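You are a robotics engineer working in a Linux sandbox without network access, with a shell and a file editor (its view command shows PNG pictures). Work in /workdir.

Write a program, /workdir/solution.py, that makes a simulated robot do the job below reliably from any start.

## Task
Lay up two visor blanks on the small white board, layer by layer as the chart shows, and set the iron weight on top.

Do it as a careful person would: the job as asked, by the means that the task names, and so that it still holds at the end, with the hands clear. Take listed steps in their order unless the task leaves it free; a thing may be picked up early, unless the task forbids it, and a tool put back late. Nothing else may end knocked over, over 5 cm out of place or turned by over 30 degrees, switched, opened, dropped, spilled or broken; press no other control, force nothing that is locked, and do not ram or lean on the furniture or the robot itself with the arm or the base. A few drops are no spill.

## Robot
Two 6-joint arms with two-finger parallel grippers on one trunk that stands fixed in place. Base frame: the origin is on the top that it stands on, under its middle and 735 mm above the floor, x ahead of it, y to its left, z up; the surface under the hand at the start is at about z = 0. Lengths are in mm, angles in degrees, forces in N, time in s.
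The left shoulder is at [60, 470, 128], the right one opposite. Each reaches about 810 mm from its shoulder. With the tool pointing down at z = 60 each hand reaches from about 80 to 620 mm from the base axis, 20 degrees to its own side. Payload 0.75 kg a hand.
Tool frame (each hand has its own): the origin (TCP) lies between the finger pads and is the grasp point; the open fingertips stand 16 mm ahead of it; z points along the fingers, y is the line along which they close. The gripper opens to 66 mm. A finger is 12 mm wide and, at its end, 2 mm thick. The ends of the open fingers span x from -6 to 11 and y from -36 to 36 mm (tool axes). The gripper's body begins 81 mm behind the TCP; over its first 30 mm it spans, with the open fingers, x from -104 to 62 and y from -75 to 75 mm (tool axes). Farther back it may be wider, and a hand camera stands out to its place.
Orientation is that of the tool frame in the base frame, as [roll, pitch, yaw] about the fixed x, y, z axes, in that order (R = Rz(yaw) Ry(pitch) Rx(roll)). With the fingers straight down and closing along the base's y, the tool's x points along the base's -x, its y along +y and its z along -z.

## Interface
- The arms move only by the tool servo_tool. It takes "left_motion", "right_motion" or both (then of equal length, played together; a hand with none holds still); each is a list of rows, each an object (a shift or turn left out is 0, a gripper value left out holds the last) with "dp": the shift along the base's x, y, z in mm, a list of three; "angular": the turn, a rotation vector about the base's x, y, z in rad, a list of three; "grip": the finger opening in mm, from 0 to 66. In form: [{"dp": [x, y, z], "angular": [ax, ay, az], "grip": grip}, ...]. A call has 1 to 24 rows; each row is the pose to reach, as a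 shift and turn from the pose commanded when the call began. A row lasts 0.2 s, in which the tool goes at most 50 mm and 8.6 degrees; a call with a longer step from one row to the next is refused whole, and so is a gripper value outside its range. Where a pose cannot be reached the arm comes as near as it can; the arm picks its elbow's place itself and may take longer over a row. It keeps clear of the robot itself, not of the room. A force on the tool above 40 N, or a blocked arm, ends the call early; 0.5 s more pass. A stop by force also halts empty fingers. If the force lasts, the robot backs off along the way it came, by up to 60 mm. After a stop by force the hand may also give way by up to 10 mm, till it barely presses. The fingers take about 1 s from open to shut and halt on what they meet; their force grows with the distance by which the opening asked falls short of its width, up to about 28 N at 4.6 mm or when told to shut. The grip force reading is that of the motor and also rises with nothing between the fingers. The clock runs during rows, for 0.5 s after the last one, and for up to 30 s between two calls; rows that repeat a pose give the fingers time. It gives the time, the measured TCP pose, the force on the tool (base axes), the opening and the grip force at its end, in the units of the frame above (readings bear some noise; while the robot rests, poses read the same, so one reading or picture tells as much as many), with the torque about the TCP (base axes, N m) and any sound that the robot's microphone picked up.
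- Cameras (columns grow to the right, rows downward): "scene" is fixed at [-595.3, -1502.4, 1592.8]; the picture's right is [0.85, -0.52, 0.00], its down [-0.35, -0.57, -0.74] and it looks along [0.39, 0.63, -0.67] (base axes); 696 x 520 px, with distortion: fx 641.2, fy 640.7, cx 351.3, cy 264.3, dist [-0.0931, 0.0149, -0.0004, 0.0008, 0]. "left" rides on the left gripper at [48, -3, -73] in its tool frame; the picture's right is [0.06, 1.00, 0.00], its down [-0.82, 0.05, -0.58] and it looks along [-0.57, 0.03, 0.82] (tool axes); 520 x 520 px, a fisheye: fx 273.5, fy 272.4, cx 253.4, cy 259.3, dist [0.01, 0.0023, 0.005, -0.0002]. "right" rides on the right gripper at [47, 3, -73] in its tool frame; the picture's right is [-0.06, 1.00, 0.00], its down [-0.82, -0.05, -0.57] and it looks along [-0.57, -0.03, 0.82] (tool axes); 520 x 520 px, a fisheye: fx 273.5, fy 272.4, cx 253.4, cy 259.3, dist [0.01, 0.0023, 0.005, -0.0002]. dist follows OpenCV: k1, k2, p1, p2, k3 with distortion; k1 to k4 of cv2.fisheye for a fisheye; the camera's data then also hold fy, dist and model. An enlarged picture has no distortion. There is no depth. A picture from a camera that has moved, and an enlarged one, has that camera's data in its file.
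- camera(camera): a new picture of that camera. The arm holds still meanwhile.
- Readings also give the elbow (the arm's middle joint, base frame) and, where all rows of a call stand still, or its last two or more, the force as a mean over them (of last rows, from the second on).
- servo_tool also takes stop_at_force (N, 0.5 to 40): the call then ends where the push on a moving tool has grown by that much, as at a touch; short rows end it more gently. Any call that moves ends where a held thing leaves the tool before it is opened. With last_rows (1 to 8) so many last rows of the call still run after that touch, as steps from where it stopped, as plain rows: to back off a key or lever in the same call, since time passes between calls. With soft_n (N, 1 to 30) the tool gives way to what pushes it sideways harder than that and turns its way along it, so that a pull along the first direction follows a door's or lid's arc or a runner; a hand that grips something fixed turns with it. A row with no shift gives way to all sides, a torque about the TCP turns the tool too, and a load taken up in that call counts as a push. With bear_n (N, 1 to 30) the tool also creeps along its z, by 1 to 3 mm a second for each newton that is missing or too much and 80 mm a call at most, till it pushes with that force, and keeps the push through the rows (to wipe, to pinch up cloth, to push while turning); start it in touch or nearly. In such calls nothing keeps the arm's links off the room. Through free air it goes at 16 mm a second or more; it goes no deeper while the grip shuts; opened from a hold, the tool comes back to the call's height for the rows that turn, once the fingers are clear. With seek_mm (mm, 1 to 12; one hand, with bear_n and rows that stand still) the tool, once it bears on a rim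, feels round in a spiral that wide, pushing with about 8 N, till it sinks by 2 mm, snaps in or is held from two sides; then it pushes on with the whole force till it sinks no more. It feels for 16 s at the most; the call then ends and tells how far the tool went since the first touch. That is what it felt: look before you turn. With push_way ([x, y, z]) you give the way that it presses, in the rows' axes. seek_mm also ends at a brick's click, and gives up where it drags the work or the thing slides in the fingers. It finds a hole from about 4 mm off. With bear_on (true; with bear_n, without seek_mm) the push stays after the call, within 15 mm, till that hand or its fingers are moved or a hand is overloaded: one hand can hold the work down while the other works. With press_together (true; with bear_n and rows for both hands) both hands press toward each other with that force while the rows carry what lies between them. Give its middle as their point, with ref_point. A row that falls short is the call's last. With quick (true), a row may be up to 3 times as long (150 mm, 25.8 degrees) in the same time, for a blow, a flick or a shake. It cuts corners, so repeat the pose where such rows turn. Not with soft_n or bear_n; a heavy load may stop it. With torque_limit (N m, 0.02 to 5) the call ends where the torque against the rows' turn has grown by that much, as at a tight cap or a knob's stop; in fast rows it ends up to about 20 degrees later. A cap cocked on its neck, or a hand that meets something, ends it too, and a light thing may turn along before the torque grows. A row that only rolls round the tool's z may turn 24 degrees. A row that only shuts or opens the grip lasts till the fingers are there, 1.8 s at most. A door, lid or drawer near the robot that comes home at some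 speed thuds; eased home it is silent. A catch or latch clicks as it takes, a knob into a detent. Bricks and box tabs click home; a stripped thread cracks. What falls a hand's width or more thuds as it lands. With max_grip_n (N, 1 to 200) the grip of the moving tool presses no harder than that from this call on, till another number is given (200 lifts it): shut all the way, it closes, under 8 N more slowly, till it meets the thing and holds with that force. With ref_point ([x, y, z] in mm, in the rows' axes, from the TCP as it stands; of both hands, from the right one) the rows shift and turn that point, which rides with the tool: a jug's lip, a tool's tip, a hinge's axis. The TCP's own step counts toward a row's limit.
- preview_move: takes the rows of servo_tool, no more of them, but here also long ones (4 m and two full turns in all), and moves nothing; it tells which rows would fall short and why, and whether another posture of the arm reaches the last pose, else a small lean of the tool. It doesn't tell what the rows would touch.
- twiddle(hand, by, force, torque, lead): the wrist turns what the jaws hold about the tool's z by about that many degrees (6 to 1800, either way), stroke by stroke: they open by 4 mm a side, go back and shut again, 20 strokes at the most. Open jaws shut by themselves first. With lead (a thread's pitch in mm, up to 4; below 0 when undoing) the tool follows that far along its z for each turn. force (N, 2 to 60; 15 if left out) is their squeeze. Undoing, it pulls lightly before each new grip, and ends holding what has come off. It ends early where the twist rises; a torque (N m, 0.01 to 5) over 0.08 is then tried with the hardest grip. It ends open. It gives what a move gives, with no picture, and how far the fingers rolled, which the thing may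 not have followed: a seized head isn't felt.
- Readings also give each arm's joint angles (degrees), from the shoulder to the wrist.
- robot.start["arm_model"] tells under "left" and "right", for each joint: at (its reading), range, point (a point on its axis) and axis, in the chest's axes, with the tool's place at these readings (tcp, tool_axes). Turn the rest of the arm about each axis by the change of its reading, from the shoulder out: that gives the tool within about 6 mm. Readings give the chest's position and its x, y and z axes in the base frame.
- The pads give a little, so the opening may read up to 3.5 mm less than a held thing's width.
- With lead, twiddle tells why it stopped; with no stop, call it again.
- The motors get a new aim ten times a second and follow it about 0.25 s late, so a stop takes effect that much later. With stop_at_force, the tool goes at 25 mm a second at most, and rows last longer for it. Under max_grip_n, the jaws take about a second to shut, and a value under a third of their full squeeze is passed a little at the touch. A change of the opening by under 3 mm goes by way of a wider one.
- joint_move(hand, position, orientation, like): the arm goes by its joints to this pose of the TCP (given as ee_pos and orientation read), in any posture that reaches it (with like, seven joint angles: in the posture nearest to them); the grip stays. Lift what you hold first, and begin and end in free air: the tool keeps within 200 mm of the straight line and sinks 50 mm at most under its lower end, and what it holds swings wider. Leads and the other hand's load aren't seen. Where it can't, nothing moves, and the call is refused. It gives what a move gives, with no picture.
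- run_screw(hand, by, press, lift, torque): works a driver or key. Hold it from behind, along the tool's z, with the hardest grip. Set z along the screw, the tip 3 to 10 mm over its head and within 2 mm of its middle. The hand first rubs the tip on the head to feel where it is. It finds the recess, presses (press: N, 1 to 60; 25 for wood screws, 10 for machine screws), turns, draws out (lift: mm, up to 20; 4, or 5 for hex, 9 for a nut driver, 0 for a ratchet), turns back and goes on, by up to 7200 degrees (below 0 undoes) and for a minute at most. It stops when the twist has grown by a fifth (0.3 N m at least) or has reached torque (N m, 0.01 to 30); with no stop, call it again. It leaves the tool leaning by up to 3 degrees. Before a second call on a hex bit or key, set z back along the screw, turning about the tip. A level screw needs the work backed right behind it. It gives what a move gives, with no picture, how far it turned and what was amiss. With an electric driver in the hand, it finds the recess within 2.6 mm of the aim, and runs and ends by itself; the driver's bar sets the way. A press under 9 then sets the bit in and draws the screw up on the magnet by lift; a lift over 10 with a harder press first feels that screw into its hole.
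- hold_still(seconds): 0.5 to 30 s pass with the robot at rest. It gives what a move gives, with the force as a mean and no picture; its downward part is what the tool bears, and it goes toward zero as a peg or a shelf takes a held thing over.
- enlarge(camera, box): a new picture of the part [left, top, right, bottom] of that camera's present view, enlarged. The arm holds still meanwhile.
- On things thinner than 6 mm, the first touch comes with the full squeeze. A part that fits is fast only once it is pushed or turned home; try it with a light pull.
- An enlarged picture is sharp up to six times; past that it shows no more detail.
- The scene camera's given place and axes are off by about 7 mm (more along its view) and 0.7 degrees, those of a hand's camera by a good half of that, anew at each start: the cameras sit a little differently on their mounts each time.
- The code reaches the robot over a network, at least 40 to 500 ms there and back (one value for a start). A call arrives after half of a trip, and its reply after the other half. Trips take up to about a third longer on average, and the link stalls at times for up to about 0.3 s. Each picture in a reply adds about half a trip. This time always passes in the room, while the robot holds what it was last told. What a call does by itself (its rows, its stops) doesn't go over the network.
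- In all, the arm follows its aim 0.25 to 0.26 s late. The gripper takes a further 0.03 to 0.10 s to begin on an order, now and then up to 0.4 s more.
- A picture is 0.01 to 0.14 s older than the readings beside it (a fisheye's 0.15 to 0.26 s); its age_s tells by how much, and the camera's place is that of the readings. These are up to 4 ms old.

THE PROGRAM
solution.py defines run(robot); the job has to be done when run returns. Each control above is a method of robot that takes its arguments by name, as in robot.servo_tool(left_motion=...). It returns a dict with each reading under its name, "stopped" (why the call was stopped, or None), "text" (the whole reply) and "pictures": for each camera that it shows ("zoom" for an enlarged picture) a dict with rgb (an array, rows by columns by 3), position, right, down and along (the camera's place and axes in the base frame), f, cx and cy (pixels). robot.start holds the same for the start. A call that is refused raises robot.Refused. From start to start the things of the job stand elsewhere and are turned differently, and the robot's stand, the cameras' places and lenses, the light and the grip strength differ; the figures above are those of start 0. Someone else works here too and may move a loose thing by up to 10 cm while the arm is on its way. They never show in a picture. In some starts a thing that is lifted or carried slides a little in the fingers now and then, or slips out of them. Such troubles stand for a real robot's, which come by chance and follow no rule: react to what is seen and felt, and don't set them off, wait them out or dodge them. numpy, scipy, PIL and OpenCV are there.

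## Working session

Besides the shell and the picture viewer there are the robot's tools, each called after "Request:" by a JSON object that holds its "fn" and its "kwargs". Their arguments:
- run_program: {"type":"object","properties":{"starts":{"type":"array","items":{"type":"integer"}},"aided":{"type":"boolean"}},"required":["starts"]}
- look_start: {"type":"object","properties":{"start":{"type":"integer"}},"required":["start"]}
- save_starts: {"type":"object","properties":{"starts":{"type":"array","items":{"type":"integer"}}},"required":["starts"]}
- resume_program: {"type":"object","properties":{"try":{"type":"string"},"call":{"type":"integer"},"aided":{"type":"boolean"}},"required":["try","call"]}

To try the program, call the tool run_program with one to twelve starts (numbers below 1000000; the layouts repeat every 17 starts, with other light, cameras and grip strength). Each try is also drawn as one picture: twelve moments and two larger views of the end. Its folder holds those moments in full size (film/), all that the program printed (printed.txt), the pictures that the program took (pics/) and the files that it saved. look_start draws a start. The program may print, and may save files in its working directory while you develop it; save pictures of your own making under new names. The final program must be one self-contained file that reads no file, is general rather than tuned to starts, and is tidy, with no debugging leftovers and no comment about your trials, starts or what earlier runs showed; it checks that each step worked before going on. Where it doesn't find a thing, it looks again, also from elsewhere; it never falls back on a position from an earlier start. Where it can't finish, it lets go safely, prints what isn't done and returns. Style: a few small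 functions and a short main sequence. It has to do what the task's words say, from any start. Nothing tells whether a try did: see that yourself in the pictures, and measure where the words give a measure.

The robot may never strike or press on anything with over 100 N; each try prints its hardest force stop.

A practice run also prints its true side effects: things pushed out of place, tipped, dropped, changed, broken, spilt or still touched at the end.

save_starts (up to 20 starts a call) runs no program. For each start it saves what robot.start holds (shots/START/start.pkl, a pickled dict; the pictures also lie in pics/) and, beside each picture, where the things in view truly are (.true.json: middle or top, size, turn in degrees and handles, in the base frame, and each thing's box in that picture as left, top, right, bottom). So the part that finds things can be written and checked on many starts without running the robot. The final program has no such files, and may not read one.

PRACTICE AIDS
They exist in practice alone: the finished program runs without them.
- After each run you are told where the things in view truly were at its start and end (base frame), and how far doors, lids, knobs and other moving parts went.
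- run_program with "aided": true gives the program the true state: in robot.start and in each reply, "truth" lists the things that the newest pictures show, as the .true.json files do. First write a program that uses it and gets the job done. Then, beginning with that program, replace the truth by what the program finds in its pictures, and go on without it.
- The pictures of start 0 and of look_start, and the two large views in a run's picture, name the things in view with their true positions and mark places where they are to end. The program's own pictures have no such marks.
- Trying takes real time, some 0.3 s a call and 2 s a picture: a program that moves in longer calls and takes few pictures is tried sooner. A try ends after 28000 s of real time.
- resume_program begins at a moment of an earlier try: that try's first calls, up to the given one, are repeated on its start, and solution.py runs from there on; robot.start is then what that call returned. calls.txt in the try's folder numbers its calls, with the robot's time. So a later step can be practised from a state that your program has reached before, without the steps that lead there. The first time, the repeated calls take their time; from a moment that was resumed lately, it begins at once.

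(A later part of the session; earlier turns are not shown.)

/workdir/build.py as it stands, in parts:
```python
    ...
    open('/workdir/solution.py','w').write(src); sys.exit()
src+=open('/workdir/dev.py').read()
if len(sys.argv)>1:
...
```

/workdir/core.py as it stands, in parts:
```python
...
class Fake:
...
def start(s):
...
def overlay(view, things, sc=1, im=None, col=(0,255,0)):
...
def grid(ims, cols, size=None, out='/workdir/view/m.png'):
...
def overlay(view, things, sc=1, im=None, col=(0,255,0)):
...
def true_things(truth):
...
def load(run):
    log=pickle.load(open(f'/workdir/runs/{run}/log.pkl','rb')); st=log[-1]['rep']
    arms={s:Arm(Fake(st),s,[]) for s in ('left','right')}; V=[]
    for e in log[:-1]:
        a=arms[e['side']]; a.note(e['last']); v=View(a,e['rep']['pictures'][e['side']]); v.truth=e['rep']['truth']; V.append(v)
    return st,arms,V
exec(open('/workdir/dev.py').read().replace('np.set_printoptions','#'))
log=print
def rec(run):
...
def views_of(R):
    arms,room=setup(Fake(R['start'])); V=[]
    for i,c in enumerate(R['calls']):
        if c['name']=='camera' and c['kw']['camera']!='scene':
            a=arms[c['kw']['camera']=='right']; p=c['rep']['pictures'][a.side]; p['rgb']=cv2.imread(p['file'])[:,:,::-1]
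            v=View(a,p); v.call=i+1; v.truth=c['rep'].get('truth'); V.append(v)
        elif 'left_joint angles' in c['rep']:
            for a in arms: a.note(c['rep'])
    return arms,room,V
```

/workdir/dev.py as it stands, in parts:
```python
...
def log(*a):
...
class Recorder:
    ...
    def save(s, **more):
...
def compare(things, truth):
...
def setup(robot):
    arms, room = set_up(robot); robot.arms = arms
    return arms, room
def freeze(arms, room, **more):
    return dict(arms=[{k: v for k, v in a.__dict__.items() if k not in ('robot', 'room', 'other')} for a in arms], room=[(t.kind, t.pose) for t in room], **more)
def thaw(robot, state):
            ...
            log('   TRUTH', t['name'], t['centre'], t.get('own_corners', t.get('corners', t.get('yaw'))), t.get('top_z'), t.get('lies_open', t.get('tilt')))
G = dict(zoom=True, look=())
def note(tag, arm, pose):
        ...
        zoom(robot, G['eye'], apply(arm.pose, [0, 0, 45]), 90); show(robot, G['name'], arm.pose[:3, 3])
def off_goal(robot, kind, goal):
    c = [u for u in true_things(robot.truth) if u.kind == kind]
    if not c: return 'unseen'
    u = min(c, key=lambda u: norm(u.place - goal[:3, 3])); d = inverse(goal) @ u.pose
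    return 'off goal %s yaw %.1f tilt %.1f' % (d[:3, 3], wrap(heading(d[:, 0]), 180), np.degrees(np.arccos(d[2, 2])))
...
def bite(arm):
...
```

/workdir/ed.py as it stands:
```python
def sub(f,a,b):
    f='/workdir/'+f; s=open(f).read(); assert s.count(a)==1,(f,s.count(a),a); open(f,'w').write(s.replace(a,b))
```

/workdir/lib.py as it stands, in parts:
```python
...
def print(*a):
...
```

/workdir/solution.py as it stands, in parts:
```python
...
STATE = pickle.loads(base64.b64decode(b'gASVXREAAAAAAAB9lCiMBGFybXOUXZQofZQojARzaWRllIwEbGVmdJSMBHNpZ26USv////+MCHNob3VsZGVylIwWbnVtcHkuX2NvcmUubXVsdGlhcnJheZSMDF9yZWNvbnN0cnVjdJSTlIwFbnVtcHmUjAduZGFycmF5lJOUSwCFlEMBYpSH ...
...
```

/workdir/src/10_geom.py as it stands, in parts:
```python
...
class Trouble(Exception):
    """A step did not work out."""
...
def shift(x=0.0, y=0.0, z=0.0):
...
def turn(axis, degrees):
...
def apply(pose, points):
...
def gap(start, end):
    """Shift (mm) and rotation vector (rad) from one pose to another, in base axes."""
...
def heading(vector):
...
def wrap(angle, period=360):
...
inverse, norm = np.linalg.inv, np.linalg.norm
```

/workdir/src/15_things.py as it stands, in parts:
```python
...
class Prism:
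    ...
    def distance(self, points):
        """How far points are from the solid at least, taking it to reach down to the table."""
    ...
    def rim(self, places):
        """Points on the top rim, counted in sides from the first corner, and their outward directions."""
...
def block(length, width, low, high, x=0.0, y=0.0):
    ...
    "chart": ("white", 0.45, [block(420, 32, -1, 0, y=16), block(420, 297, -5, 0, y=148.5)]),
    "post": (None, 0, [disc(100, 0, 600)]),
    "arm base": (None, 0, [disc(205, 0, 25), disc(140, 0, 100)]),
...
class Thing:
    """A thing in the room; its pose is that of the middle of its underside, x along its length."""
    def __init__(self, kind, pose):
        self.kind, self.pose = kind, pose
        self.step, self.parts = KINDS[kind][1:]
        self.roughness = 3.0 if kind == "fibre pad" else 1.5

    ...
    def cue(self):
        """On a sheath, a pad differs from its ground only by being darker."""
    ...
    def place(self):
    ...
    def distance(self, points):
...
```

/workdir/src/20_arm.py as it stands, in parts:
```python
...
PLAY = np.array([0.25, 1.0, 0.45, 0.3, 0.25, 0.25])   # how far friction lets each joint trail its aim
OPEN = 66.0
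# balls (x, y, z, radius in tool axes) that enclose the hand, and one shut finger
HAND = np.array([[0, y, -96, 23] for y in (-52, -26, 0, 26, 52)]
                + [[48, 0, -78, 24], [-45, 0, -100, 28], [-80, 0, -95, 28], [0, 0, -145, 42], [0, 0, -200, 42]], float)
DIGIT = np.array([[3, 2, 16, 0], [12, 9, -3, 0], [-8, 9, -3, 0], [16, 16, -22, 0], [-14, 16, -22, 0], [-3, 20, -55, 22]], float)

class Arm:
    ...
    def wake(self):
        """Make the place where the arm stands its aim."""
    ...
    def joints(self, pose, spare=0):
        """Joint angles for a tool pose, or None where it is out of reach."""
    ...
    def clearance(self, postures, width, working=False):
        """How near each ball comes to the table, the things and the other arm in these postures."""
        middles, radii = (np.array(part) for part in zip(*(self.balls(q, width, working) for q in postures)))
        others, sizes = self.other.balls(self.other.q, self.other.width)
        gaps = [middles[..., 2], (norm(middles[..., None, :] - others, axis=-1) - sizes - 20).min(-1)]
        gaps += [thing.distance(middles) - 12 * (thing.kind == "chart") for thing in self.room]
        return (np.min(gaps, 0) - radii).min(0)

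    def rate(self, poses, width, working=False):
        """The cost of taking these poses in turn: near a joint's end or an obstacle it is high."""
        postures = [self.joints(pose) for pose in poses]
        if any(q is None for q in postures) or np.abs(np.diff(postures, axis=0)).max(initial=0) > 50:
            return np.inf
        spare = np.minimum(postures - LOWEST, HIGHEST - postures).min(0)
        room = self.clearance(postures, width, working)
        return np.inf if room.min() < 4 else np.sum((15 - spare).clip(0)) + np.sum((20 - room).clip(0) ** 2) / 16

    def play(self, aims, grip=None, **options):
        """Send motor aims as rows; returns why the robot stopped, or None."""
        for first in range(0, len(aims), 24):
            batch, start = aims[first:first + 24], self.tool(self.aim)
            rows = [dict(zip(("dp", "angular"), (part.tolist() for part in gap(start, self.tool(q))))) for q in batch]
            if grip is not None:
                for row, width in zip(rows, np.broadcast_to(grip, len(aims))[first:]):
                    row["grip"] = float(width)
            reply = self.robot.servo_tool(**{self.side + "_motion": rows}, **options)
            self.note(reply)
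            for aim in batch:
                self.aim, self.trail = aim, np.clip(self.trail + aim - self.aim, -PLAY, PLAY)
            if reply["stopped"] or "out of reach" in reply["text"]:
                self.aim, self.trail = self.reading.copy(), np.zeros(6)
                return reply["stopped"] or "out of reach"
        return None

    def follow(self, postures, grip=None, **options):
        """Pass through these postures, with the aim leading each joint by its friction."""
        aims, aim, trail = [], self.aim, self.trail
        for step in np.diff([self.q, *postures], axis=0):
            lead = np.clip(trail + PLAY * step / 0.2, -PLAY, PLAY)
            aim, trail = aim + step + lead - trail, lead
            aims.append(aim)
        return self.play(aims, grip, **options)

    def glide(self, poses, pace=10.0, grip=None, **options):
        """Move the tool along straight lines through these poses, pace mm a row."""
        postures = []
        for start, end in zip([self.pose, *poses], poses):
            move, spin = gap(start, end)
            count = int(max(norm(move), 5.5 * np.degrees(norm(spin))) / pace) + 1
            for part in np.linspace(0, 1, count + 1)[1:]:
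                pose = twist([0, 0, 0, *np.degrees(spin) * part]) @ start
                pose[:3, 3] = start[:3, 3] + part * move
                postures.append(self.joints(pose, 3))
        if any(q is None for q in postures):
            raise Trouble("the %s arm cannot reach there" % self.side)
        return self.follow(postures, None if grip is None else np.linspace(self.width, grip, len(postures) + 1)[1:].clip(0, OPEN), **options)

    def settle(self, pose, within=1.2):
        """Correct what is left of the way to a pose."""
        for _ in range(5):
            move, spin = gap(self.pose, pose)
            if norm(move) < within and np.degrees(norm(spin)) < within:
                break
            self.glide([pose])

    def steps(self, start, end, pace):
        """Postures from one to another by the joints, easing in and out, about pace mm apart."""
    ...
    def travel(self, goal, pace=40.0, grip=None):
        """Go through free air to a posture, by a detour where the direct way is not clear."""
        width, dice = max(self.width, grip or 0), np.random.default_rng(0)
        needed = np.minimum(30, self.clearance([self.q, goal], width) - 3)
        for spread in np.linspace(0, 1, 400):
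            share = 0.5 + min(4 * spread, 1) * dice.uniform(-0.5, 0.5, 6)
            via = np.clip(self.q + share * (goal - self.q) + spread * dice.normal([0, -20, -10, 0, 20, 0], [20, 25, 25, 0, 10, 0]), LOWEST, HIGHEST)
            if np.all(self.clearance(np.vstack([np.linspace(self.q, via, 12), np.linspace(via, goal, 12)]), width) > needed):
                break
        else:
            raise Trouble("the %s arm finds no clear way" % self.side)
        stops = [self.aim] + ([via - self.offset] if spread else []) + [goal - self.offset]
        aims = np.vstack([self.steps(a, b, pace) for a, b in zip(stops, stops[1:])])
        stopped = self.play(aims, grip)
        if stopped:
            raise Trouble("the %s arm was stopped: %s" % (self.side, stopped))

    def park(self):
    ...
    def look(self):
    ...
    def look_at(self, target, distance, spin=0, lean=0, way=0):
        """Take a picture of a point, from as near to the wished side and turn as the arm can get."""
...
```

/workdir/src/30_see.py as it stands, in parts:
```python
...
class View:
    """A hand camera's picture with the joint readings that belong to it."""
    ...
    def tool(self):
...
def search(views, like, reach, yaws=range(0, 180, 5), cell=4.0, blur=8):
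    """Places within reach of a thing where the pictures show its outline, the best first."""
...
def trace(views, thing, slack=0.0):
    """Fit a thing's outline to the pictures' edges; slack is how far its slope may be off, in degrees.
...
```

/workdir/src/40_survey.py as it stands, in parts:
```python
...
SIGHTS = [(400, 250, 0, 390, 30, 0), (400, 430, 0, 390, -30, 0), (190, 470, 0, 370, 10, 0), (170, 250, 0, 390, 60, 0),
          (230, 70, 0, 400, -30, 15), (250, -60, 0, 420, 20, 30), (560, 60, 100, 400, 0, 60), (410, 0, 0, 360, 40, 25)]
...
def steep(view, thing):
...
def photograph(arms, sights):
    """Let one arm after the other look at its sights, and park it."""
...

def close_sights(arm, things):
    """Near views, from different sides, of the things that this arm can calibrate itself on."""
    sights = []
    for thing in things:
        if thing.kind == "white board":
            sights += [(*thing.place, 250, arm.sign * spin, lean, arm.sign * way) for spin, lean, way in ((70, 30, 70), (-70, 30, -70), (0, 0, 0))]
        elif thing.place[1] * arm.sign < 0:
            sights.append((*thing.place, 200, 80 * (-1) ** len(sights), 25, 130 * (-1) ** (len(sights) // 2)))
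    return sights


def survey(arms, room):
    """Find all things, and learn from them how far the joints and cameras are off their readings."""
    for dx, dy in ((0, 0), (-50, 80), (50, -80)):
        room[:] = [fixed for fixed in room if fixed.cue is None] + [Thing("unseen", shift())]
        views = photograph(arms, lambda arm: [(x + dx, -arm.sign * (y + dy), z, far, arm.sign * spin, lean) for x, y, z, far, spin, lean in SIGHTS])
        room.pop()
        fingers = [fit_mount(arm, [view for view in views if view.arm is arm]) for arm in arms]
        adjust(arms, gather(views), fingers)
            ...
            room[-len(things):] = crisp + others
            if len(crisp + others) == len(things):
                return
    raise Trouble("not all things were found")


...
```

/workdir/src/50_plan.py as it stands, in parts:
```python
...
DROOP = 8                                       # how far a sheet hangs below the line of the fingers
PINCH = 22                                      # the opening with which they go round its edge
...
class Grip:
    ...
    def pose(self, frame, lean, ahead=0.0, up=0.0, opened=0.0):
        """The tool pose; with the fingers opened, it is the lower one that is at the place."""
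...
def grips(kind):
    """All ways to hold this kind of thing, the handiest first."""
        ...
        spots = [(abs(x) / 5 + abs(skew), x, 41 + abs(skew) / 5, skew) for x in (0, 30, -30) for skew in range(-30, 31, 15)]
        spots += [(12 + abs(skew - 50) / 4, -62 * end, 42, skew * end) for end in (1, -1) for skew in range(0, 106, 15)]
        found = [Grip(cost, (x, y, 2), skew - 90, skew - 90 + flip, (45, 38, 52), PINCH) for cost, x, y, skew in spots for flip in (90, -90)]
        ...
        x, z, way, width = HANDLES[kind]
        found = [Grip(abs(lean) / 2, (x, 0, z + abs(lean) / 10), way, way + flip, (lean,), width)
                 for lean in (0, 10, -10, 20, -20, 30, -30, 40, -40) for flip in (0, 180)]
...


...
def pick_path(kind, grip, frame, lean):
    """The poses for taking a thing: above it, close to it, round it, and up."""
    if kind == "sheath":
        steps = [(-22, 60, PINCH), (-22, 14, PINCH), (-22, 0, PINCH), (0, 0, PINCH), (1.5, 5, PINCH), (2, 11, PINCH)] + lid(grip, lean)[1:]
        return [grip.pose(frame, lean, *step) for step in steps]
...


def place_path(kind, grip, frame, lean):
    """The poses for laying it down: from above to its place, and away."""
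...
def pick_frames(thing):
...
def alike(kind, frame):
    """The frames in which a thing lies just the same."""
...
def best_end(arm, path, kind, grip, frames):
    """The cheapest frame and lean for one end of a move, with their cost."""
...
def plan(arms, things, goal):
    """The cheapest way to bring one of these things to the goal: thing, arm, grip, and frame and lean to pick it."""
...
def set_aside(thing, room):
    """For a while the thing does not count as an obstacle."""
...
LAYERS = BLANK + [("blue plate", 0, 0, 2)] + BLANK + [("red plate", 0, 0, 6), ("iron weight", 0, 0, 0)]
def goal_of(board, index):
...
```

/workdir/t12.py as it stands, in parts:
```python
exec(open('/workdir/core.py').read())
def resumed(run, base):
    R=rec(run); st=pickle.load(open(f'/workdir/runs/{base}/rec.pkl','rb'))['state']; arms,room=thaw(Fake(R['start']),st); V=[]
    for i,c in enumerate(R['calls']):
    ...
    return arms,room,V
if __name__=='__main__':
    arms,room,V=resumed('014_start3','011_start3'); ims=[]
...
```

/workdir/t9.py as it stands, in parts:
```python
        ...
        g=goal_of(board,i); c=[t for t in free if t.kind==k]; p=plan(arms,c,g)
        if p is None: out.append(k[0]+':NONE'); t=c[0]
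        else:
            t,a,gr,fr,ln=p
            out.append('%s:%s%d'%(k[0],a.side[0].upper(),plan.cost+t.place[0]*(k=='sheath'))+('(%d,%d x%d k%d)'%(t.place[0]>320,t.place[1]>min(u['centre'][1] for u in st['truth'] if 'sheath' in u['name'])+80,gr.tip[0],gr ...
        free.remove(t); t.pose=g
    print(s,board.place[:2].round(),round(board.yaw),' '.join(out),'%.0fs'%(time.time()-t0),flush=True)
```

```bash
cd /workdir && python3 - <<'E'
from ed import sub
sub('src/15_things.py','''    "post": (None''','''    "batten": (None, 0, [block(200, 11, 0, 8, y=25)]),
    "post": (None''')
sub('src/20_arm.py','''DIGIT = np.array([[3, 2, 16, 0], [12, 9, -3, 0], [-8, 9, -3, 0], [16, 16, -22, 0], [-14, 16, -22, 0], [-3, 20, -55, 22]], float)''',
'''DIGIT = np.array([[8, 2, 16, 0], [-2, 2, 16, 0], [10, 5, 4, 0], [-6, 5, 4, 0], [12, 9, -3, 0], [-8, 9, -3, 0],
                  [16, 16, -22, 0], [-14, 16, -22, 0], [-3, 20, -55, 22]], float)''')
sub('src/20_arm.py','''        return np.inf if room.min() < 4 else np.sum((15 - spare).clip(0)) + np.sum((20 - room).clip(0) ** 2) / 16''','''        return np.inf if room.min() < 4 else np.sum((15 - spare).clip(0)) + np.sum((20 - room).clip(0) ** 2) / 25''')
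sub('src/50_plan.py','''-62 * end, 42, skew * end)''','''-62 * end, 42 + max(skew - 90, 0) / 4, skew * end)''')
sub('src/40_survey.py','''            if len(crisp + others) == len(things):
''','''            if len(crisp + others) == len(things):
                room += [Thing("batten", pick_frames(thing)[0]) for thing in crisp if thing.kind == "sheath"]
''')
sub('t9.py',"room+=T\n","room+=T+[Thing('batten',pick_frames(t)[0]) for t in T if t.kind=='sheath']\n")
sub('t9.py',"        if p is None: out.append(k[0]+':NONE'); t=c[0]","""        if p is None:
            out.append(k[0]+':NONE'); t=c[0]
            if len(sys.argv)==2:
                for t in c:
                    for a in arms:
                        with set_aside(t,room): print(t.place,a.side,[(gr.leans[0],round(min(99,best_end(a,pick_path,k,gr,pick_frames(t))[0])),round(min(99,best_end(a,place_path,k,gr,alike(k,g))[0]))) for gr in grips(k)])""")
E
python3 t9.py 6; python3 t9.py 3 5 7 > /tmp/a.txt & python3 t9.py 10 15 16 > /tmp/b.txt; wait; cat /tmp/a.txt /tmp/b.txt
```

```text
6 [183.  57.] -92 s:L51(1,1 x-30 k0) f:L48/-20 f:R60/20 s:L79(1,0 x62 k-105) b:R18/0 s:L34(0,0 x0 k0) f:L58/20 f:R61/20 s:L34(0,1 x0 k0) r:R6/0 i:R0/0 6s
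3 [193. -16.] -161 s:L72(1,1 x62 k-75) f:R48/-20 f:R60/-20 s:L63(1,0 x-62 k105) b:R18/0 s:L55(0,1 x62 k-30) f:R49/-20 f:L69/-20 s:L51(0,0 x-30 k0) r:R6/0 i:R0/0 7s
5 [227.  31.] -164 s:L70(1,1 x0 k-15) f:R48/20 f:L60/20 s:L63(1,0 x-62 k105) b:R19/0 s:L54(0,0 x0 k-15) f:R49/20 f:L69/-20 s:L47(0,1 x62 k-60) r:R6/0 i:R0/0 7s
7 [248.  35.] 107 s:L50(1,1 x0 k0) f:L48/20 f:R60/-20 s:L73(1,0 x-62 k90) b:R18/0 s:L31(0,0 x0 k0) f:R49/20 f:L69/20 s:L30(0,1 x0 k0) r:R6/0 i:R0/0 6s
10 [289.  52.] -84 s:L57(1,1 x-62 k45) f:L48/-20 f:R60/-20 s:L76(1,0 x-62 k105) b:R18/0 s:L43(0,0 x-62 k45) f:R50/-30 f:L70/10 s:L42(0,1 x30 k0) r:R6/0 i:R5/10 7s
15 [198.  12.] 28 s:L64(1,1 x0 k0) f:R48/-20 f:R60/-20 s:L58(1,0 x-62 k90) b:R18/0 s:L47(0,0 x0 k0) f:L49/20 f:L69/-20 s:L42(0,1 x0 k0) r:R6/0 i:R0/0 6s
16 [283.  34.] -84 s:L57(1,1 x-62 k45) f:L48/20 f:R60/20 s:L62(1,0 x-62 k90) b:R18/0 s:L43(0,0 x-62 k45) f:R49/20 f:L68/10 s:L43(0,1 x-62 k45) r:R6/0 i:R5/10 7s
```

```bash
cd /workdir && python3 - <<'E'
from ed import sub
sub('src/20_arm.py','''        """Send motor aims as rows; returns why the robot stopped, or None."""''','''        """Send motor aims as rows."""''')
sub('src/20_arm.py','''                return reply["stopped"] or "out of reach"
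        return None
''','''                raise Trouble(reply["stopped"] or "the %s arm fell short" % self.side)
''')
sub('src/20_arm.py','''        return self.play(aims, grip, **options)''','''        self.play(aims, grip, **options)''')
sub('src/20_arm.py','''        return self.follow(postures,''','''        self.follow(postures,''')
sub('src/20_arm.py','''        aims = np.vstack([self.steps(a, b, pace) for a, b in zip(stops, stops[1:])])
        stopped = self.play(aims, grip)
        if stopped:
            raise Trouble("the %s arm was stopped: %s" % (self.side, stopped))
''','''        self.play(np.vstack([self.steps(a, b, pace) for a, b in zip(stops, stops[1:])]), grip)
''')
sub('src/20_arm.py','''    def settle(self, pose, within=1.2):
        """Correct what is left of the way to a pose."""
        for _ in range(5):
            move, spin = gap(self.pose, pose)
            if norm(move) < within and np.degrees(norm(spin)) < within:
                break
            self.glide([pose])
''','''    def reach(self, pose, pace=4.0, grip=None):
        """Glide to a pose, and correct what is left of the way."""
        for _ in range(5):
            self.glide([pose], pace, grip)
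            move, spin = gap(self.pose, pose)
            if norm(move) < 1.3 and np.degrees(norm(spin)) < 1.3:
                break
            grip = None

    def grip(self, width, rows=4, **options):
        self.play([self.aim] * rows, width, **options)
''')
sub('src/50_plan.py','''steps = [(-22, 60, PINCH), (-22, 14, PINCH),''','''steps = [(-22, 55, OPEN), (-22, 14, OPEN),''')
sub('src/50_plan.py','''way, way + flip, (lean,), width)''','''way, way + flip, (lean, lean / 2)[:1 + (kind == "fibre pad")], width)''')
E
cat > src/60_do.py <<'E'


# ---------------------------------------------------------------- handling

def lies_at(thing, goal, within, turned):
    """Whether a thing is within so many mm and degrees of its goal."""
    off = inverse(goal) @ thing.pose
    return norm(off[:2, 3]) < within and (thing.kind == "iron weight" or abs(wrap(heading(off[:, 0]), 180)) < turned)


def refit(view, thing, least=0.5):
    """Bring a thing's place up to date from a picture; tells whether it was there."""
    fitted, share, _ = trace([view], thing)
    note_fit(view, thing, fitted, share)
    if share > least:
        thing.pose = fitted.pose
    return share > least


def find(arm, thing):
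    """Look for a thing where it should be, then around there from other sides, then all over the table."""
    others = [other for other in arm.room if other.kind == thing.kind and other is not thing]
    views = [arm.look_at(thing.place, 250)]
    if views[0] and refit(views[0], thing, 0.65):
        return
    for reach, sights in ((170, [(*thing.place, 330, 0, 25, way) for way in (90, -90)]), (620, None)):
        views += [arm.look_at(np.array(sight[:3]), *sight[3:]) for sight in sights] if sights else photograph([arm, arm.other], overview)
        views = [view for view in views if view]
        roughs = [rough for z in (0, 16, 32, 48) for rough in search(views, Thing(thing.kind, shift(*thing.place[:2], z)), reach)[:5]]
        traced = [trace([view for view in views if steep(view, rough)], rough, 6) for rough in roughs]
        traced = [(share, fitted) for fitted, share, _ in traced if share > 0.55 and all(norm(fitted.place - other.place) > 12 for other in others)]
        if traced:
            thing.pose = max(traced, key=lambda pair: pair[0])[1].pose
            return
    raise Trouble("the %s cannot be found" % thing.kind)


def take(arm, thing, grip, frame, lean):
    """Grip a thing, after a close look at it, and lift it."""
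    above, near = pick_path(thing.kind, grip, frame, lean)[:2]
    arm.other.park()
    arm.travel(arm.joints(above), grip=OPEN)
    arm.glide([near])
    frame = inverse(thing.pose) @ frame
    if not refit(arm.look(), thing):
        raise Trouble("the %s has been moved" % thing.kind)
    frame = thing.pose @ frame
    path = pick_path(thing.kind, grip, frame, lean)[2:]
    arm.reach(path.pop(0), grip=grip.width)
    if thing.kind == "sheath":                  # the lower finger only ever moves forward, so that the edge stays on it
        arm.reach(path.pop(0))
        note("under", arm)
        arm.glide([path.pop(0)], 1.8)
        arm.glide([path.pop(0)], 1.0, grip=0, max_grip_n=200)
        held = inverse(grip.pose(frame, 90 + DROOP)) @ frame
    else:
        note("down", arm)
        held = inverse(arm.pose) @ frame
    arm.grip(0, 8, max_grip_n=2.5 if thing.kind == "fibre pad" else 200)
    note("shut", arm)
    if arm.width < 1:
        raise Trouble("the %s was missed" % thing.kind)
    body = thing.parts[0]
    arm.load = np.c_[apply(held, body.rim(np.arange(8) / 8 * len(body.corners))[0]), np.full(8, 5)]
    arm.glide(path, 8)
    note("up", arm)


def lying(view, goal):
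    """Where a held sheet lies on its ground, or None."""
    guesses = [Thing("sheath", goal @ shift(x, y) @ turn("z", angle)) for x, y, angle in itertools.product((0, 16, -16), (0, 16, -16), (0, 12, -12))]
    fitted, share, _ = max((trace([view], guess) for guess in guesses), key=lambda traced: traced[1])
    note_fit(view, guesses[0], fitted, share)
    return fitted if share > 0.5 else None


def put(arm, thing, grip, board, spot):
    """Bring the held thing to a spot on the board, look whether it meets it, and let go."""
    load, slid = arm.load, np.eye(4)
    for attempt in range(5):
        cost, frame, lean = best_end(arm, place_path, thing.kind, grip, [frame @ slid for frame in alike(thing.kind, board.frame @ spot)][:1 if attempt else None])
        if cost == np.inf:
            raise Trouble("the %s hand cannot get to the board" % arm.side)
        spot = inverse(board.frame) @ frame @ inverse(slid)
        path = place_path(thing.kind, grip, frame, lean)
        down, rest = (path[:4], path[4:]) if thing.kind == "sheath" else (path[:2], path[2:])
        arm.travel(arm.joints(down[0]), 30)
        arm.glide(down[1:-1] or down[:1], 7)
        arm.reach(down[-1])
        view = arm.look()
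        note("low", arm)
        if not refit(view, board, 0.3):
            arm.glide(down[::-1], 8)
            arm.park()
            find(arm.other, board)
            arm.other.park()
            continue
        sheet = lying(view, frame @ inverse(slid)) if thing.kind == "sheath" else None
        if sheet is None or lies_at(sheet, board.frame @ spot, 3, 2.5) or attempt == 4:
            break
        slid = inverse(sheet.frame) @ frame
        arm.glide(down[::-1], 8)
    thing.pose, arm.load = board.frame @ spot, arm.load[:0]
    if thing.kind == "sheath":
        arm.glide(rest[:1], 1.5, grip=16)
        arm.glide(rest[1:2], 3)
    else:
        with contextlib.suppress(Trouble):
            arm.glide(rest[:1], 3, stop_at_force=15)
        note("set", arm)
        arm.grip(64 if thing.kind == "fibre pad" else grip.width, 6, max_grip_n=200)
    arm.glide(rest[-1:])


def back_off(arm, thing):
    """Open the hand and draw it back; a thing that it had lifted is to be sought below."""
    if len(arm.load):
        thing.pose = shift(*apply(arm.pose, arm.load[:, :3]).mean(0)[:2]) @ turn("z", thing.yaw)
    arm.load = arm.load[:0]
    arm.grip(max(arm.width, PINCH), max_grip_n=200)
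    arm.glide([arm.pose @ shift(z=-20), shift(z=50) @ arm.pose @ shift(z=-20)], 6)


def lay(arms, board, index):
    """Lay one layer of the chart, and make sure that it lies right."""
    kind, room = LAYERS[index][0], arms[0].room
    spot = inverse(board.frame) @ goal_of(board, index)
    things = [thing for thing in room if thing.kind == kind and not thing.laid]
    for _ in range(6):
        for arm in arms:
            arm.park()
        chosen = plan(arms, things, board.frame @ spot)
        if chosen is None:
            raise Trouble("no %s can be brought to the board" % kind)
        thing, arm, grip, frame, lean = chosen
        note_plan(index, *chosen)
        with set_aside(thing, room):
            try:
                take(arm, thing, grip, frame, lean)
                things = [thing]
                put(arm, thing, grip, board, spot)
            except Trouble as trouble:
                print("Trying again:", trouble)
                back_off(arm, thing)
        find(arm, thing)
        note_goal(arm, thing, board.frame @ spot)
        if lies_at(thing, board.frame @ spot, 8, 8):
            thing.laid = True
            return
    raise Trouble("the %s does not come to lie right" % kind)
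E
python3 - <<'E'
import sys; sys.path.insert(0,'/workdir')
from ed import sub
sub('src/15_things.py','self.kind, self.pose = kind, pose','self.kind, self.pose, self.laid = kind, pose, False')
sub('src/40_survey.py','''        views = photograph(arms, lambda arm: [(x + dx, -arm.sign * (y + dy), z, far, arm.sign * spin, lean) for x, y, z, far, spin, lean in SIGHTS])''','''        views = photograph(arms, lambda arm: overview(arm, dx, dy))''')
sub('src/40_survey.py','''def close_sights(''','''def overview(arm, dx=0, dy=0):
    return [(x + dx, -arm.sign * (y + dy), z, far, arm.sign * spin, lean) for x, y, z, far, spin, lean in SIGHTS]


def close_sights(''')
s=open('/workdir/dev.py').read()
a=s.index('G = dict('); b=s.index('def off_goal')
s=s[:a]+'''print = log
def note(tag, arm):
    robot = arm.robot; rep = [c for c in robot.calls if c['name'] == 'servo_tool'][-1]['rep']
    log('  ', tag, len(robot.calls), 'tip', apply(arm.pose, [3, 0, 16]), 'w', arm.width, rep.get(arm.side + '_wrist_force'), rep.get(arm.side + '_grip_force'), bite(arm) if tag == 'up' and 1 < arm.width < 3 and robot.truth else '')
def note_fit(view, thing, fitted, share):
    robot = view.arm.robot; d = inverse(thing.pose) @ fitted.pose
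    log('   fit', len(robot.calls), thing.kind, '%.2f' % share, 'moved', d[:2, 3], '%.1f' % heading(d[:, 0]), 'err', compare([fitted], robot.truth or []))
def note_plan(index, thing, arm, grip, frame, lean):
    log(index, thing.kind, arm.side, thing.place, grip.tip, grip.way, grip.spin, lean)
def note_goal(arm, thing, goal):
    d = inverse(goal) @ thing.pose
    log('   SEEN', d[:3, 3], '%.1f' % wrap(heading(d[:, 0]), 180), 'TRUE', off_goal(arm.robot, thing.kind, goal) if arm.robot.truth else '')
'''+s[b:]
s=s.replace("room=[(t.kind, t.pose) for t in room]","room=[(t.kind, t.pose) for t in room], laid=[t.laid for t in room]")
s=s.replace("    robot.arms = arms\n    return arms, room\ndef zoom","    for t, l in zip(room, state.get('laid', [])): t.laid = l\n    if not any(t.kind == 'batten' for t in room): room += [Thing('batten', pick_frames(t)[0]) for t in room if t.kind == 'sheath']\n    robot.arms = arms\n    return arms, room\ndef zoom")
open('/workdir/dev.py','w').write(s)
E
cat > exp.py <<'E'
def run(robot):
    robot = Recorder(robot); states = []; base = STATE['call'] if STATE else 0
    try:
        if STATE: arms, room = thaw(robot, STATE)
        else:
            arms, room = setup(robot)
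            for arm in arms: arm.wake()
            survey(arms, room); log(len(robot.calls), compare(room, robot.start.get('truth') or []))
        board = [t for t in room if t.kind == 'white board'][0]
        for index in range((STATE or {}).get('index', 0), len(LAYERS)):
            states.append(freeze(arms, room, call=base + len(robot.calls), index=index))
            lay(arms, board, index)
        for arm in arms: arm.park()
        log('DONE')
    except Exception:
        log(traceback.format_exc())
    robot.save(states=states)
E
python3 build.py 011_start3
```

```text
resume at call 74
```

Request:
{"fn": "resume_program", "kwargs": {"try": "011_start3", "call": 74, "aided": true}}

```text
start 3: the program ran to its end; ended at 328 s after 55 calls; force stops 0; side effects: none; picture: runs/018_start3/film.png
truly, at the start (base frame, mm): sheath piece middle [255.0, 195.0, 7.0], its own corners [[305.0, 126.0, 12.0], [305.0, 265.0, 12.0], [207.0, 266.0, 1.0], [206.0, 124.0, 1.0]], 100% lying open; sheath piece middle [255.0, 365.0, 7.0], its own corners [[305.0, 295.0, 12.0], [304.0, 435.0, 12.0], [205.0, 435.0, 1.0], [204.0, 294.0, 1.0]], 100% lying open; sheath piece middle [395.0, 195.0, 7.0], its own corners [[445.0, 124.0, 12.0], [443.0, 264.0, 12.0], [346.0, 264.0, 1.0], [346.0, 125.0, 1.0]], 100% lying open; sheath piece middle [395.0, 365.0, 7.0], its own corners [[445.0, 295.0, 12.0], [444.0, 434.0, 12.0], [344.0, 436.0, 1.0], [344.0, 295.0, 1.0]], 100% lying open; fibre pad middle [430.0, 60.0, 7.0]; fibre pad middle [430.0, -35.0, 7.0]; fibre pad middle [430.0, -130.0, 7.0]; fibre pad middle [405.0, -226.0, 7.0]; blue parting plate middle [130.0, -252.0, 11.0], turned -55.0 degrees; red press plate middle [463.0, -356.0,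 13.0], turned -18.0 degrees; iron weight middle [259.0, -508.0, 23.0], turned -70.0 degrees; small white board middle [193.0, -16.0, 8.0], turned -161.0 degrees; layer chart middle [621.0, -24.0, 133.0], turned -88.0 degrees
truly, at the end (base frame, mm): sheath piece middle [255.0, 195.0, 7.0], its own corners [[305.0, 126.0, 12.0], [305.0, 265.0, 12.0], [207.0, 266.0, 1.0], [206.0, 124.0, 1.0]], 100% lying open; sheath piece middle [255.0, 365.0, 7.0], its own corners [[305.0, 295.0, 12.0], [304.0, 435.0, 12.0], [205.0, 435.0, 1.0], [204.0, 294.0, 1.0]], 100% lying open; sheath piece middle [391.0, 188.0, 6.0], its own corners [[438.0, 116.0, 12.0], [441.0, 256.0, 12.0], [344.0, 260.0, 1.0], [339.0, 121.0, 1.0]], 100% lying open; sheath piece middle [190.0, -19.0, 17.0], its own corners [[238.0, 52.0, 17.0], [107.0, 5.0, 17.0], [140.0, -90.0, 17.0], [273.0, -43.0, 17.0]], 100% lying open; fibre pad middle [430.0, 60.0, 7.0]; fibre pad middle [161.0, -26.0, 25.0]; fibre pad middle [430.0, -130.0, 7.0]; fibre pad middle [405.0, -226.0, 7.0]; blue parting plate middle [130.0, -252.0, 11.0], turned -55.0 degrees; red press plate middle [463.0, -356.0, 13.0], turned -18.0 degrees; iron weight middle [259.0, -508.0, 23.0], turned -70.0 degrees; small white board middle [193.0, -16.0, 8.0], turned -161.0 degrees
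```

```bash
cd /workdir && cat runs/018*/dev.txt | cut -c1-180
```

```text
0 sheath left [395.9 363.8   5.1] (62, 42.0, 2) -165 -75 38
   fit 4 sheath 0.94 moved [ 0.2 -1. ] -0.1 err sheath [ 2.5 -1.  -0.3] -0.5
   under 10 tip [436.  311.2   8.8] w 22.0 [11.1, -7.6, -3.0] 0.1 
   shut 13 tip [436.3 312.6  20.9] w 1.9 [1.2, -1.4, -4.4] 24.1 
   up 14 tip [419.  375.6 180.1] w 1.9 [-1.0, 0.5, -5.3] 24.4 [ 9. 10.  6.] c[386.0, 395.0, 119.0]
   low 20 tip [236.2  44.5  33.9] w 1.9 [1.7, -2.1, 3.6] 23.9 
   fit 20 white board 1.00 moved [-1.6 -0. ] 0.2 err white  [-1.8 -0.2  0. ] 0.2
   fit 20 sheath 0.94 moved [3.  6.5] -2.8 err sheath [ 1.1  1.3 -8.5] 1.2
   low 29 tip [231.9  37.5  34.7] w 1.9 [4.6, -6.2, -3.4] 23.6 
   fit 29 white board 0.96 moved [ 0.2 -0.7] -0.1 err white  [-1.3 -0.8  0. ] 0.1
   fit 29 sheath 0.94 moved [ 0.2 -1.5] -0.7 err sheath [ 1.1  0.8 -9.3] 1.0
   fit 34 sheath 0.93 moved [-2.5 -1.3] 0.4 err sheath [ 0.3  0.1 -0. ] -0.1
   SEEN [-2.5 -1.3 -0. ] 0.4 TRUE off goal [-2.7 -1.3 -0. ] yaw 0.5 tilt 0.0
1 fibre pad right [430. -36.   0.] (0, 0, 4.0) 0 180 -20
   fit 39 fibre pad 0.83 moved [-0.9 -0. ] -6.2 err fibre  [-1.2 -1.1 -0. ] -1.2
   down 41 tip [428.9 -37.2   3.9] w 66.0 [-8.2, -13.6, 0.5] 0.1 
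   shut 42 tip [428.2 -34.8   4.1] w 13.9 [-0.9, -3.6, 1.7] 1.9 
   up 43 tip [427.8 -36.7  76.3] w 13.9 [-0.6, 0.0, -6.6] 2.0 
   low 49 tip [160.2 -28.1  37.3] w 13.9 [0.5, 2.0, 4.6] 2.1 
   fit 49 white board 0.94 moved [0.1 1.5] -0.1 err white  [-1.8  0.6  0. ] 0.0
   set 50 tip [160.1 -27.8  22. ] w 13.9 [1.7, 1.7, 3.7] 1.4 
   fit 54 fibre pad 0.81 moved [0.8 6. ] -0.2 err fibre  [4. 0. 0.] -0.8
   SEEN [-0.8 -6.  -0. ] -0.2 TRUE off goal [ 0.5 -2.2 -0. ] yaw 0.7 tilt 0.0
Traceback (most recent call last):
  File "solution.py", line 1030, in run
    lay(arms, board, index)
    ~~~^^^^^^^^^^^^^^^^^^^^
  File "solution.py", line 906, in lay
    raise Trouble("no %s can be brought to the board" % kind)
<run_path>.Trouble: no fibre pad can be brought to the board
```

```bash
cd /workdir && cat > t13.py <<'E'
exec(open('/workdir/core.py').read())
import sys
def resumed(run, base=None):
    R=rec(run); st=(R.get('states') or [pickle.load(open(f'/workdir/runs/{base}/rec.pkl','rb'))['state']])[0]; arms,room=thaw(Fake(R['start']),st); V={}
    for i,c in enumerate(R['calls']):
        if c['name']=='camera':
            a=arms[c['kw']['camera']=='right']; p=c['rep']['pictures'][a.side]; p['rgb']=cv2.imread(p['file'])[:,:,::-1]
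            v=View(a,p); v.truth=c['rep'].get('truth'); V[i+1]=v
        elif 'left_joint angles' in c['rep']:
            for a in arms: a.note(c['rep'])
    return arms,room,V
if __name__=='__main__':   # run, then call:kind[:cue]
    arms,room,V=resumed(sys.argv[1]); ims=[]
    for a in sys.argv[2:]:
        n,k,*cue=a.split(':'); v=V[int(n)]; im=v.lens['rgb'][:,:,::-1].copy()
        if cue: im=cv2.cvtColor(np.nan_to_num(128+100*v.cue(cue[0])).clip(0,255).astype(np.uint8),cv2.COLOR_GRAY2BGR)
        if k:
            T=[t for t in true_things(v.truth) if t.kind.startswith(k)]
            t=min(T,key=lambda t:norm(t.place-v.tool[:3,3])-3*t.place[2]); f,sh,seen=trace([v],t); print(n,t.kind,t.place,f.place-t.place,f.yaw-t.yaw,sh)
            im=overlay(v,[t],im=im)
            for p in seen[0][1][1]: cv2.circle(im,tuple(p.round().astype(int)),1,(0,0,255),-1)
        cv2.putText(im,n,(5,510),0,.7,(0,255,255),2); ims.append(im)
    grid(ims,min(4,len(ims)),480)
E
python3 t13.py 018_start3 54:fib 54:fib:dark 54:fib:white 29:
```

```text
(no output)
```

View /workdir/view/m.png

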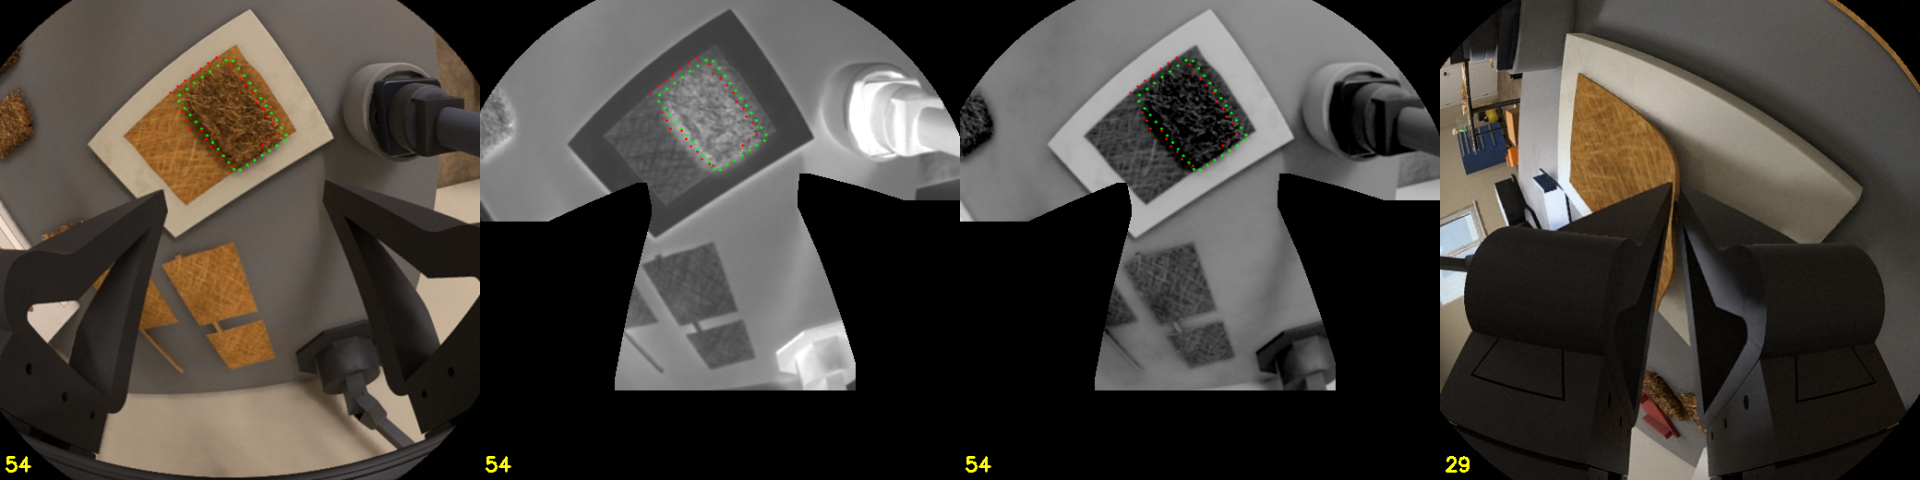

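```bash
cd /workdir && python3 - <<'E'
from ed import sub
sub('src/20_arm.py','''thing.distance(middles) - 12 * (thing.kind == "chart")''','''thing.distance(middles) - BERTH.get(thing.kind, 0)''')
sub('src/20_arm.py','''OPEN = 66.0
''','''OPEN = 66.0
BERTH = {"chart": 12, "fibre pad": -8}          # more room for what is easily knocked over, less for what gives way
''')
sub('src/50_plan.py','''[(-22, 55, OPEN), (-22, 14, OPEN), (-22, 0, PINCH),''','''[(-17, 55, OPEN), (-17, 14, OPEN), (-17, 0, PINCH),''')
sub('src/60_do.py','lies_at(thing, board.frame @ spot, 8, 8)','lies_at(thing, board.frame @ spot, *((11, 12) if kind == "fibre pad" else (7, 6)))')
sub('core.py','log=print','import builtins; log=print=builtins.print')
E
python3 build.py 018_start3 1
```

```text
resume at call 108
```

Request:
{"fn": "resume_program", "kwargs": {"try": "018_start3", "call": 108, "aided": true}}

```text
start 3: the program ran to its end; ended at 547 s after 113 calls; force stops 0; side effects: none; picture: runs/019_start3/film.png
truly, at the start (base frame, mm): sheath piece middle [255.0, 195.0, 7.0], its own corners [[305.0, 126.0, 12.0], [305.0, 265.0, 12.0], [207.0, 266.0, 1.0], [206.0, 124.0, 1.0]], 100% lying open; sheath piece middle [255.0, 365.0, 7.0], its own corners [[305.0, 295.0, 12.0], [304.0, 435.0, 12.0], [205.0, 435.0, 1.0], [204.0, 294.0, 1.0]], 100% lying open; sheath piece middle [395.0, 195.0, 7.0], its own corners [[445.0, 124.0, 12.0], [443.0, 264.0, 12.0], [346.0, 264.0, 1.0], [346.0, 125.0, 1.0]], 100% lying open; sheath piece middle [395.0, 365.0, 7.0], its own corners [[445.0, 295.0, 12.0], [444.0, 434.0, 12.0], [344.0, 436.0, 1.0], [344.0, 295.0, 1.0]], 100% lying open; fibre pad middle [430.0, 60.0, 7.0]; fibre pad middle [430.0, -35.0, 7.0];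 fibre pad middle [430.0, -130.0, 7.0]; fibre pad middle [405.0, -226.0, 7.0]; blue parting plate middle [130.0, -252.0, 11.0], turned -55.0 degrees; red press plate middle [463.0, -356.0, 13.0], turned -18.0 degrees; iron weight middle [259.0, -508.0, 23.0], turned -70.0 degrees; small white board middle [193.0, -16.0, 8.0], turned -161.0 degrees; layer chart middle [621.0, -24.0, 133.0], turned -88.0 degrees
truly, at the end (base frame, mm): sheath piece middle [255.0, 195.0, 7.0], its own corners [[305.0, 126.0, 12.0], [305.0, 265.0, 12.0], [207.0, 266.0, 1.0], [206.0, 124.0, 1.0]], 100% lying open; sheath piece middle [255.0, 365.0, 7.0], its own corners [[305.0, 295.0, 12.0], [304.0, 435.0, 12.0], [205.0, 435.0, 1.0], [204.0, 294.0, 1.0]], 100% lying open; sheath piece middle [391.0, 188.0, 6.0], its own corners [[438.0, 116.0, 12.0], [441.0, 256.0, 12.0], [344.0, 260.0, 1.0], [339.0, 121.0, 1.0]], 100% lying open; sheath piece middle [190.0, -19.0, 17.0], its own corners [[238.0, 52.0, 17.0], [107.0, 5.0, 17.0], [140.0, -90.0, 17.0], [273.0, -43.0, 17.0]], 100% lying open; fibre pad middle [430.0, 60.0, 7.0]; fibre pad middle [135.0, -1.0, 25.0]; fibre pad middle [430.0, -130.0, 7.0]; fibre pad middle [225.0, -2.0, 25.0]; blue parting plate middle [130.0, -252.0, 11.0], turned -55.0 degrees; red press plate middle [463.0, -356.0, 13.0], turned -18.0 degrees; iron weight middle [259.0, -508.0, 23.0], turned -70.0 degrees; small white board middle [193.0, -16.0, 8.0], turned -161.0 degrees
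```

```bash
cd /workdir && cat runs/019*/dev.txt | cut -c1-180
```

```text
1 fibre pad right [430. -36.   0.] (0, 0, 4.0) 0 180 -20
   fit 5 fibre pad 0.94 moved [-0.2 -0.7] -4.9 err fibre  [-0.4 -1.8 -0. ] 0.1
   down 10 tip [428.2 -36.8   1.9] w 66.0 [8.9, 14.8, -0.6] 0.1 
   shut 11 tip [427.1 -37.8   2.6] w 14.3 [7.7, 8.9, 0.5] 1.5 
   up 12 tip [431.7 -37.3  79.8] w 14.3 [0.0, -0.3, -6.4] 2.1 
   low 21 tip [158.1 -25.8  38. ] w 14.3 [0.3, 1.8, 0.7] 1.7 
   fit 21 white board 1.00 moved [ 0.1 10.6] -0.0 err white  [-4.7  9.2  0. ] 0.1
   set 22 tip [161.9 -27.6  23.8] w 14.3 [0.7, 2.6, 4.1] 1.7 
   fit 26 fibre pad 0.83 moved [10.   8.4] -0.8 err fibre  [4.8 0.9 0. ] -0.6
   SEEN [-10.   -8.4  -0. ] -0.8 TRUE off goal [-9.2 -3.5 -0. ] yaw -0.2 tilt 0.0
1 fibre pad right [167.3 -24.6  18. ] (0, 0, 4.0) 0 180 -20
   fit 30 fibre pad 0.89 moved [-4.2 -3.3] 2.7 err fibre  [ 0.4  3.9 -0. ] 2.1
   down 33 tip [162.7 -21.2  21.5] w 63.5 [-3.5, -8.9, -0.2] 0.1 
   shut 34 tip [162.6 -20.1  21.2] w 14.9 [-2.7, -8.6, -0.5] 2.0 
   up 35 tip [164.3 -22.9 100.4] w 14.9 [-0.5, 0.2, -5.5] 1.7 
   low 43 tip [155.  -18.5  35.7] w 14.9 [-0.8, -2.4, -2.1] 1.3 
   fit 43 white board 1.00 moved [ 0.4 -8.1] 0.2 err white  [-1.7  1.7  0. ] 0.3
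   set 44 tip [157.7 -16.3  23.7] w 14.9 [0.8, 2.2, 4.3] 1.6 
   fit 48 fibre pad 0.83 moved [-4.5  8.2] -0.2 err fibre  [5.5 1.9 0. ] 1.2
   SEEN [ 4.5 -8.2  0. ] -0.2 TRUE off goal [ 4.5 -2.4 -0. ] yaw -1.3 tilt 0.0
2 fibre pad right [ 406. -224.    0.] (0, 0, 4.0) 0 180 -20
   fit 52 fibre pad 0.86 moved [0.2 2.5] 2.3 err fibre  [ 0.1 -1.5 -0. ] -2.7
   down 56 tip [ 405.1 -225.6    4.3] w 63.9 [-0.3, 0.6, -5.3] 0.0 
   shut 57 tip [ 407.7 -224.     7.1] w 14.9 [1.7, 2.5, -5.0] 1.4 
   up 58 tip [ 403.2 -228.    81.1] w 14.9 [0.5, -0.9, -6.3] 2.0 
   low 64 tip [224.6  -2.9  37. ] w 14.9 [-0.5, -1.8, 2.0] 1.3 
   fit 64 white board 0.84 moved [ 0.8 -2.7] -0.3 err white  [-0.  -0.6  0. ] 0.0
   set 65 tip [223.   -4.1  21.6] w 14.9 [0.6, 0.6, 4.3] 1.3 
   fit 69 fibre pad 0.53 moved [ 4.  -4.9] 5.7 err fibre  [-2.  -8.4  0. ] 5.4
   SEEN [-2.  61.  12.4] 0.3 TRUE off goal [ 3.3  0.3 -0. ] yaw 0.2 tilt 0.0
2 fibre pad right [168.1 -27.4  30.4] (0, 0, 2.0) 0 0 0
   fit 77 fibre pad 0.92 moved [-1.1  0.7] -2.2 err fibre  [ 8.  -8.1 12.6] 0.3
   down 81 tip [168.5 -28.2  32.9] w 63.9 [-0.9, -6.3, -4.7] 0.0 
   shut 82 tip [168.2 -26.2  35. ] w 0.0 [0.3, 1.8, -0.8] 20.7 
Trying again: the fibre pad was missed
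   fit 86 fibre pad 0.78 moved [-0.9  2.4] 4.0 err fibre  [ 8.7 -8.9 12.9] 3.8
   SEEN [-3.9 64.2 12.9] 2.1 TRUE off goal [ 3.3  0.3 -0. ] yaw 1.9 tilt 0.0
2 fibre pad right [165.7 -30.1  30.9] (0, 0, 2.0) 0 0 0
   fit 90 fibre pad 0.61 moved [-2.8  2.2] -5.9 err fibre  [  7.6 -12.3  13.4] -2.1
   down 91 tip [164.3 -32.4  33.9] w 65.7 [0.5, 1.3, 3.4] 0.0 
   shut 92 tip [163.2 -33.9  30. ] w 0.0 [0.2, 1.8, 2.0] 24.0 
Trying again: the fibre pad was missed
   fit 97 fibre pad 0.72 moved [7.  7.9] -1.1 err fibre  [ 7.9 -4.8 13.6] -0.4
   SEEN [ 0.8 73.7 13.6] -4.9 TRUE off goal [ 3.3  0.3 -0. ] yaw 1.9 tilt 0.0
2 fibre pad right [155.2 -28.8  31.6] (0, 0, 2.0) 0 0 0
   fit 101 fibre pad 0.69 moved [3.  0.2] -0.6 err fibre  [ 7.  -1.9 13.3] -1.0
   down 102 tip [153.9 -25.5  32.9] w 66.0 [1.1, 2.5, 3.9] 0.0 
   shut 103 tip [153.1 -27.5  28.2] w 7.8 [1.0, 1.1, 1.7] 3.0 
   !! call 104 stopped in row 8 (right hand): the held thing left the tool; the commanded pose is now the measured one t: 524.1
Trying again: stopped in row 8 (right hand): the held thing left the tool; the commanded pose is now the measured one
   fit 108 fibre pad 0.50 moved [4.6 5.8] -11.9 err fibre  [ 18.4 -15.2 -18. ] -35.1
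   SEEN [  0.1 -12.1  -2.1] -2.3 TRUE off goal [ 3.3  0.3 -0. ] yaw 1.9 tilt 0.0
Traceback (most recent call last):
  File "solution.py", line 1031, in run
    lay(arms, board, index)
    ~~~^^^^^^^^^^^^^^^^^^^^
  File "solution.py", line 907, in lay
    raise Trouble("no %s can be brought to the board" % kind)
<run_path>.Trouble: no fibre pad can be brought to the board
```

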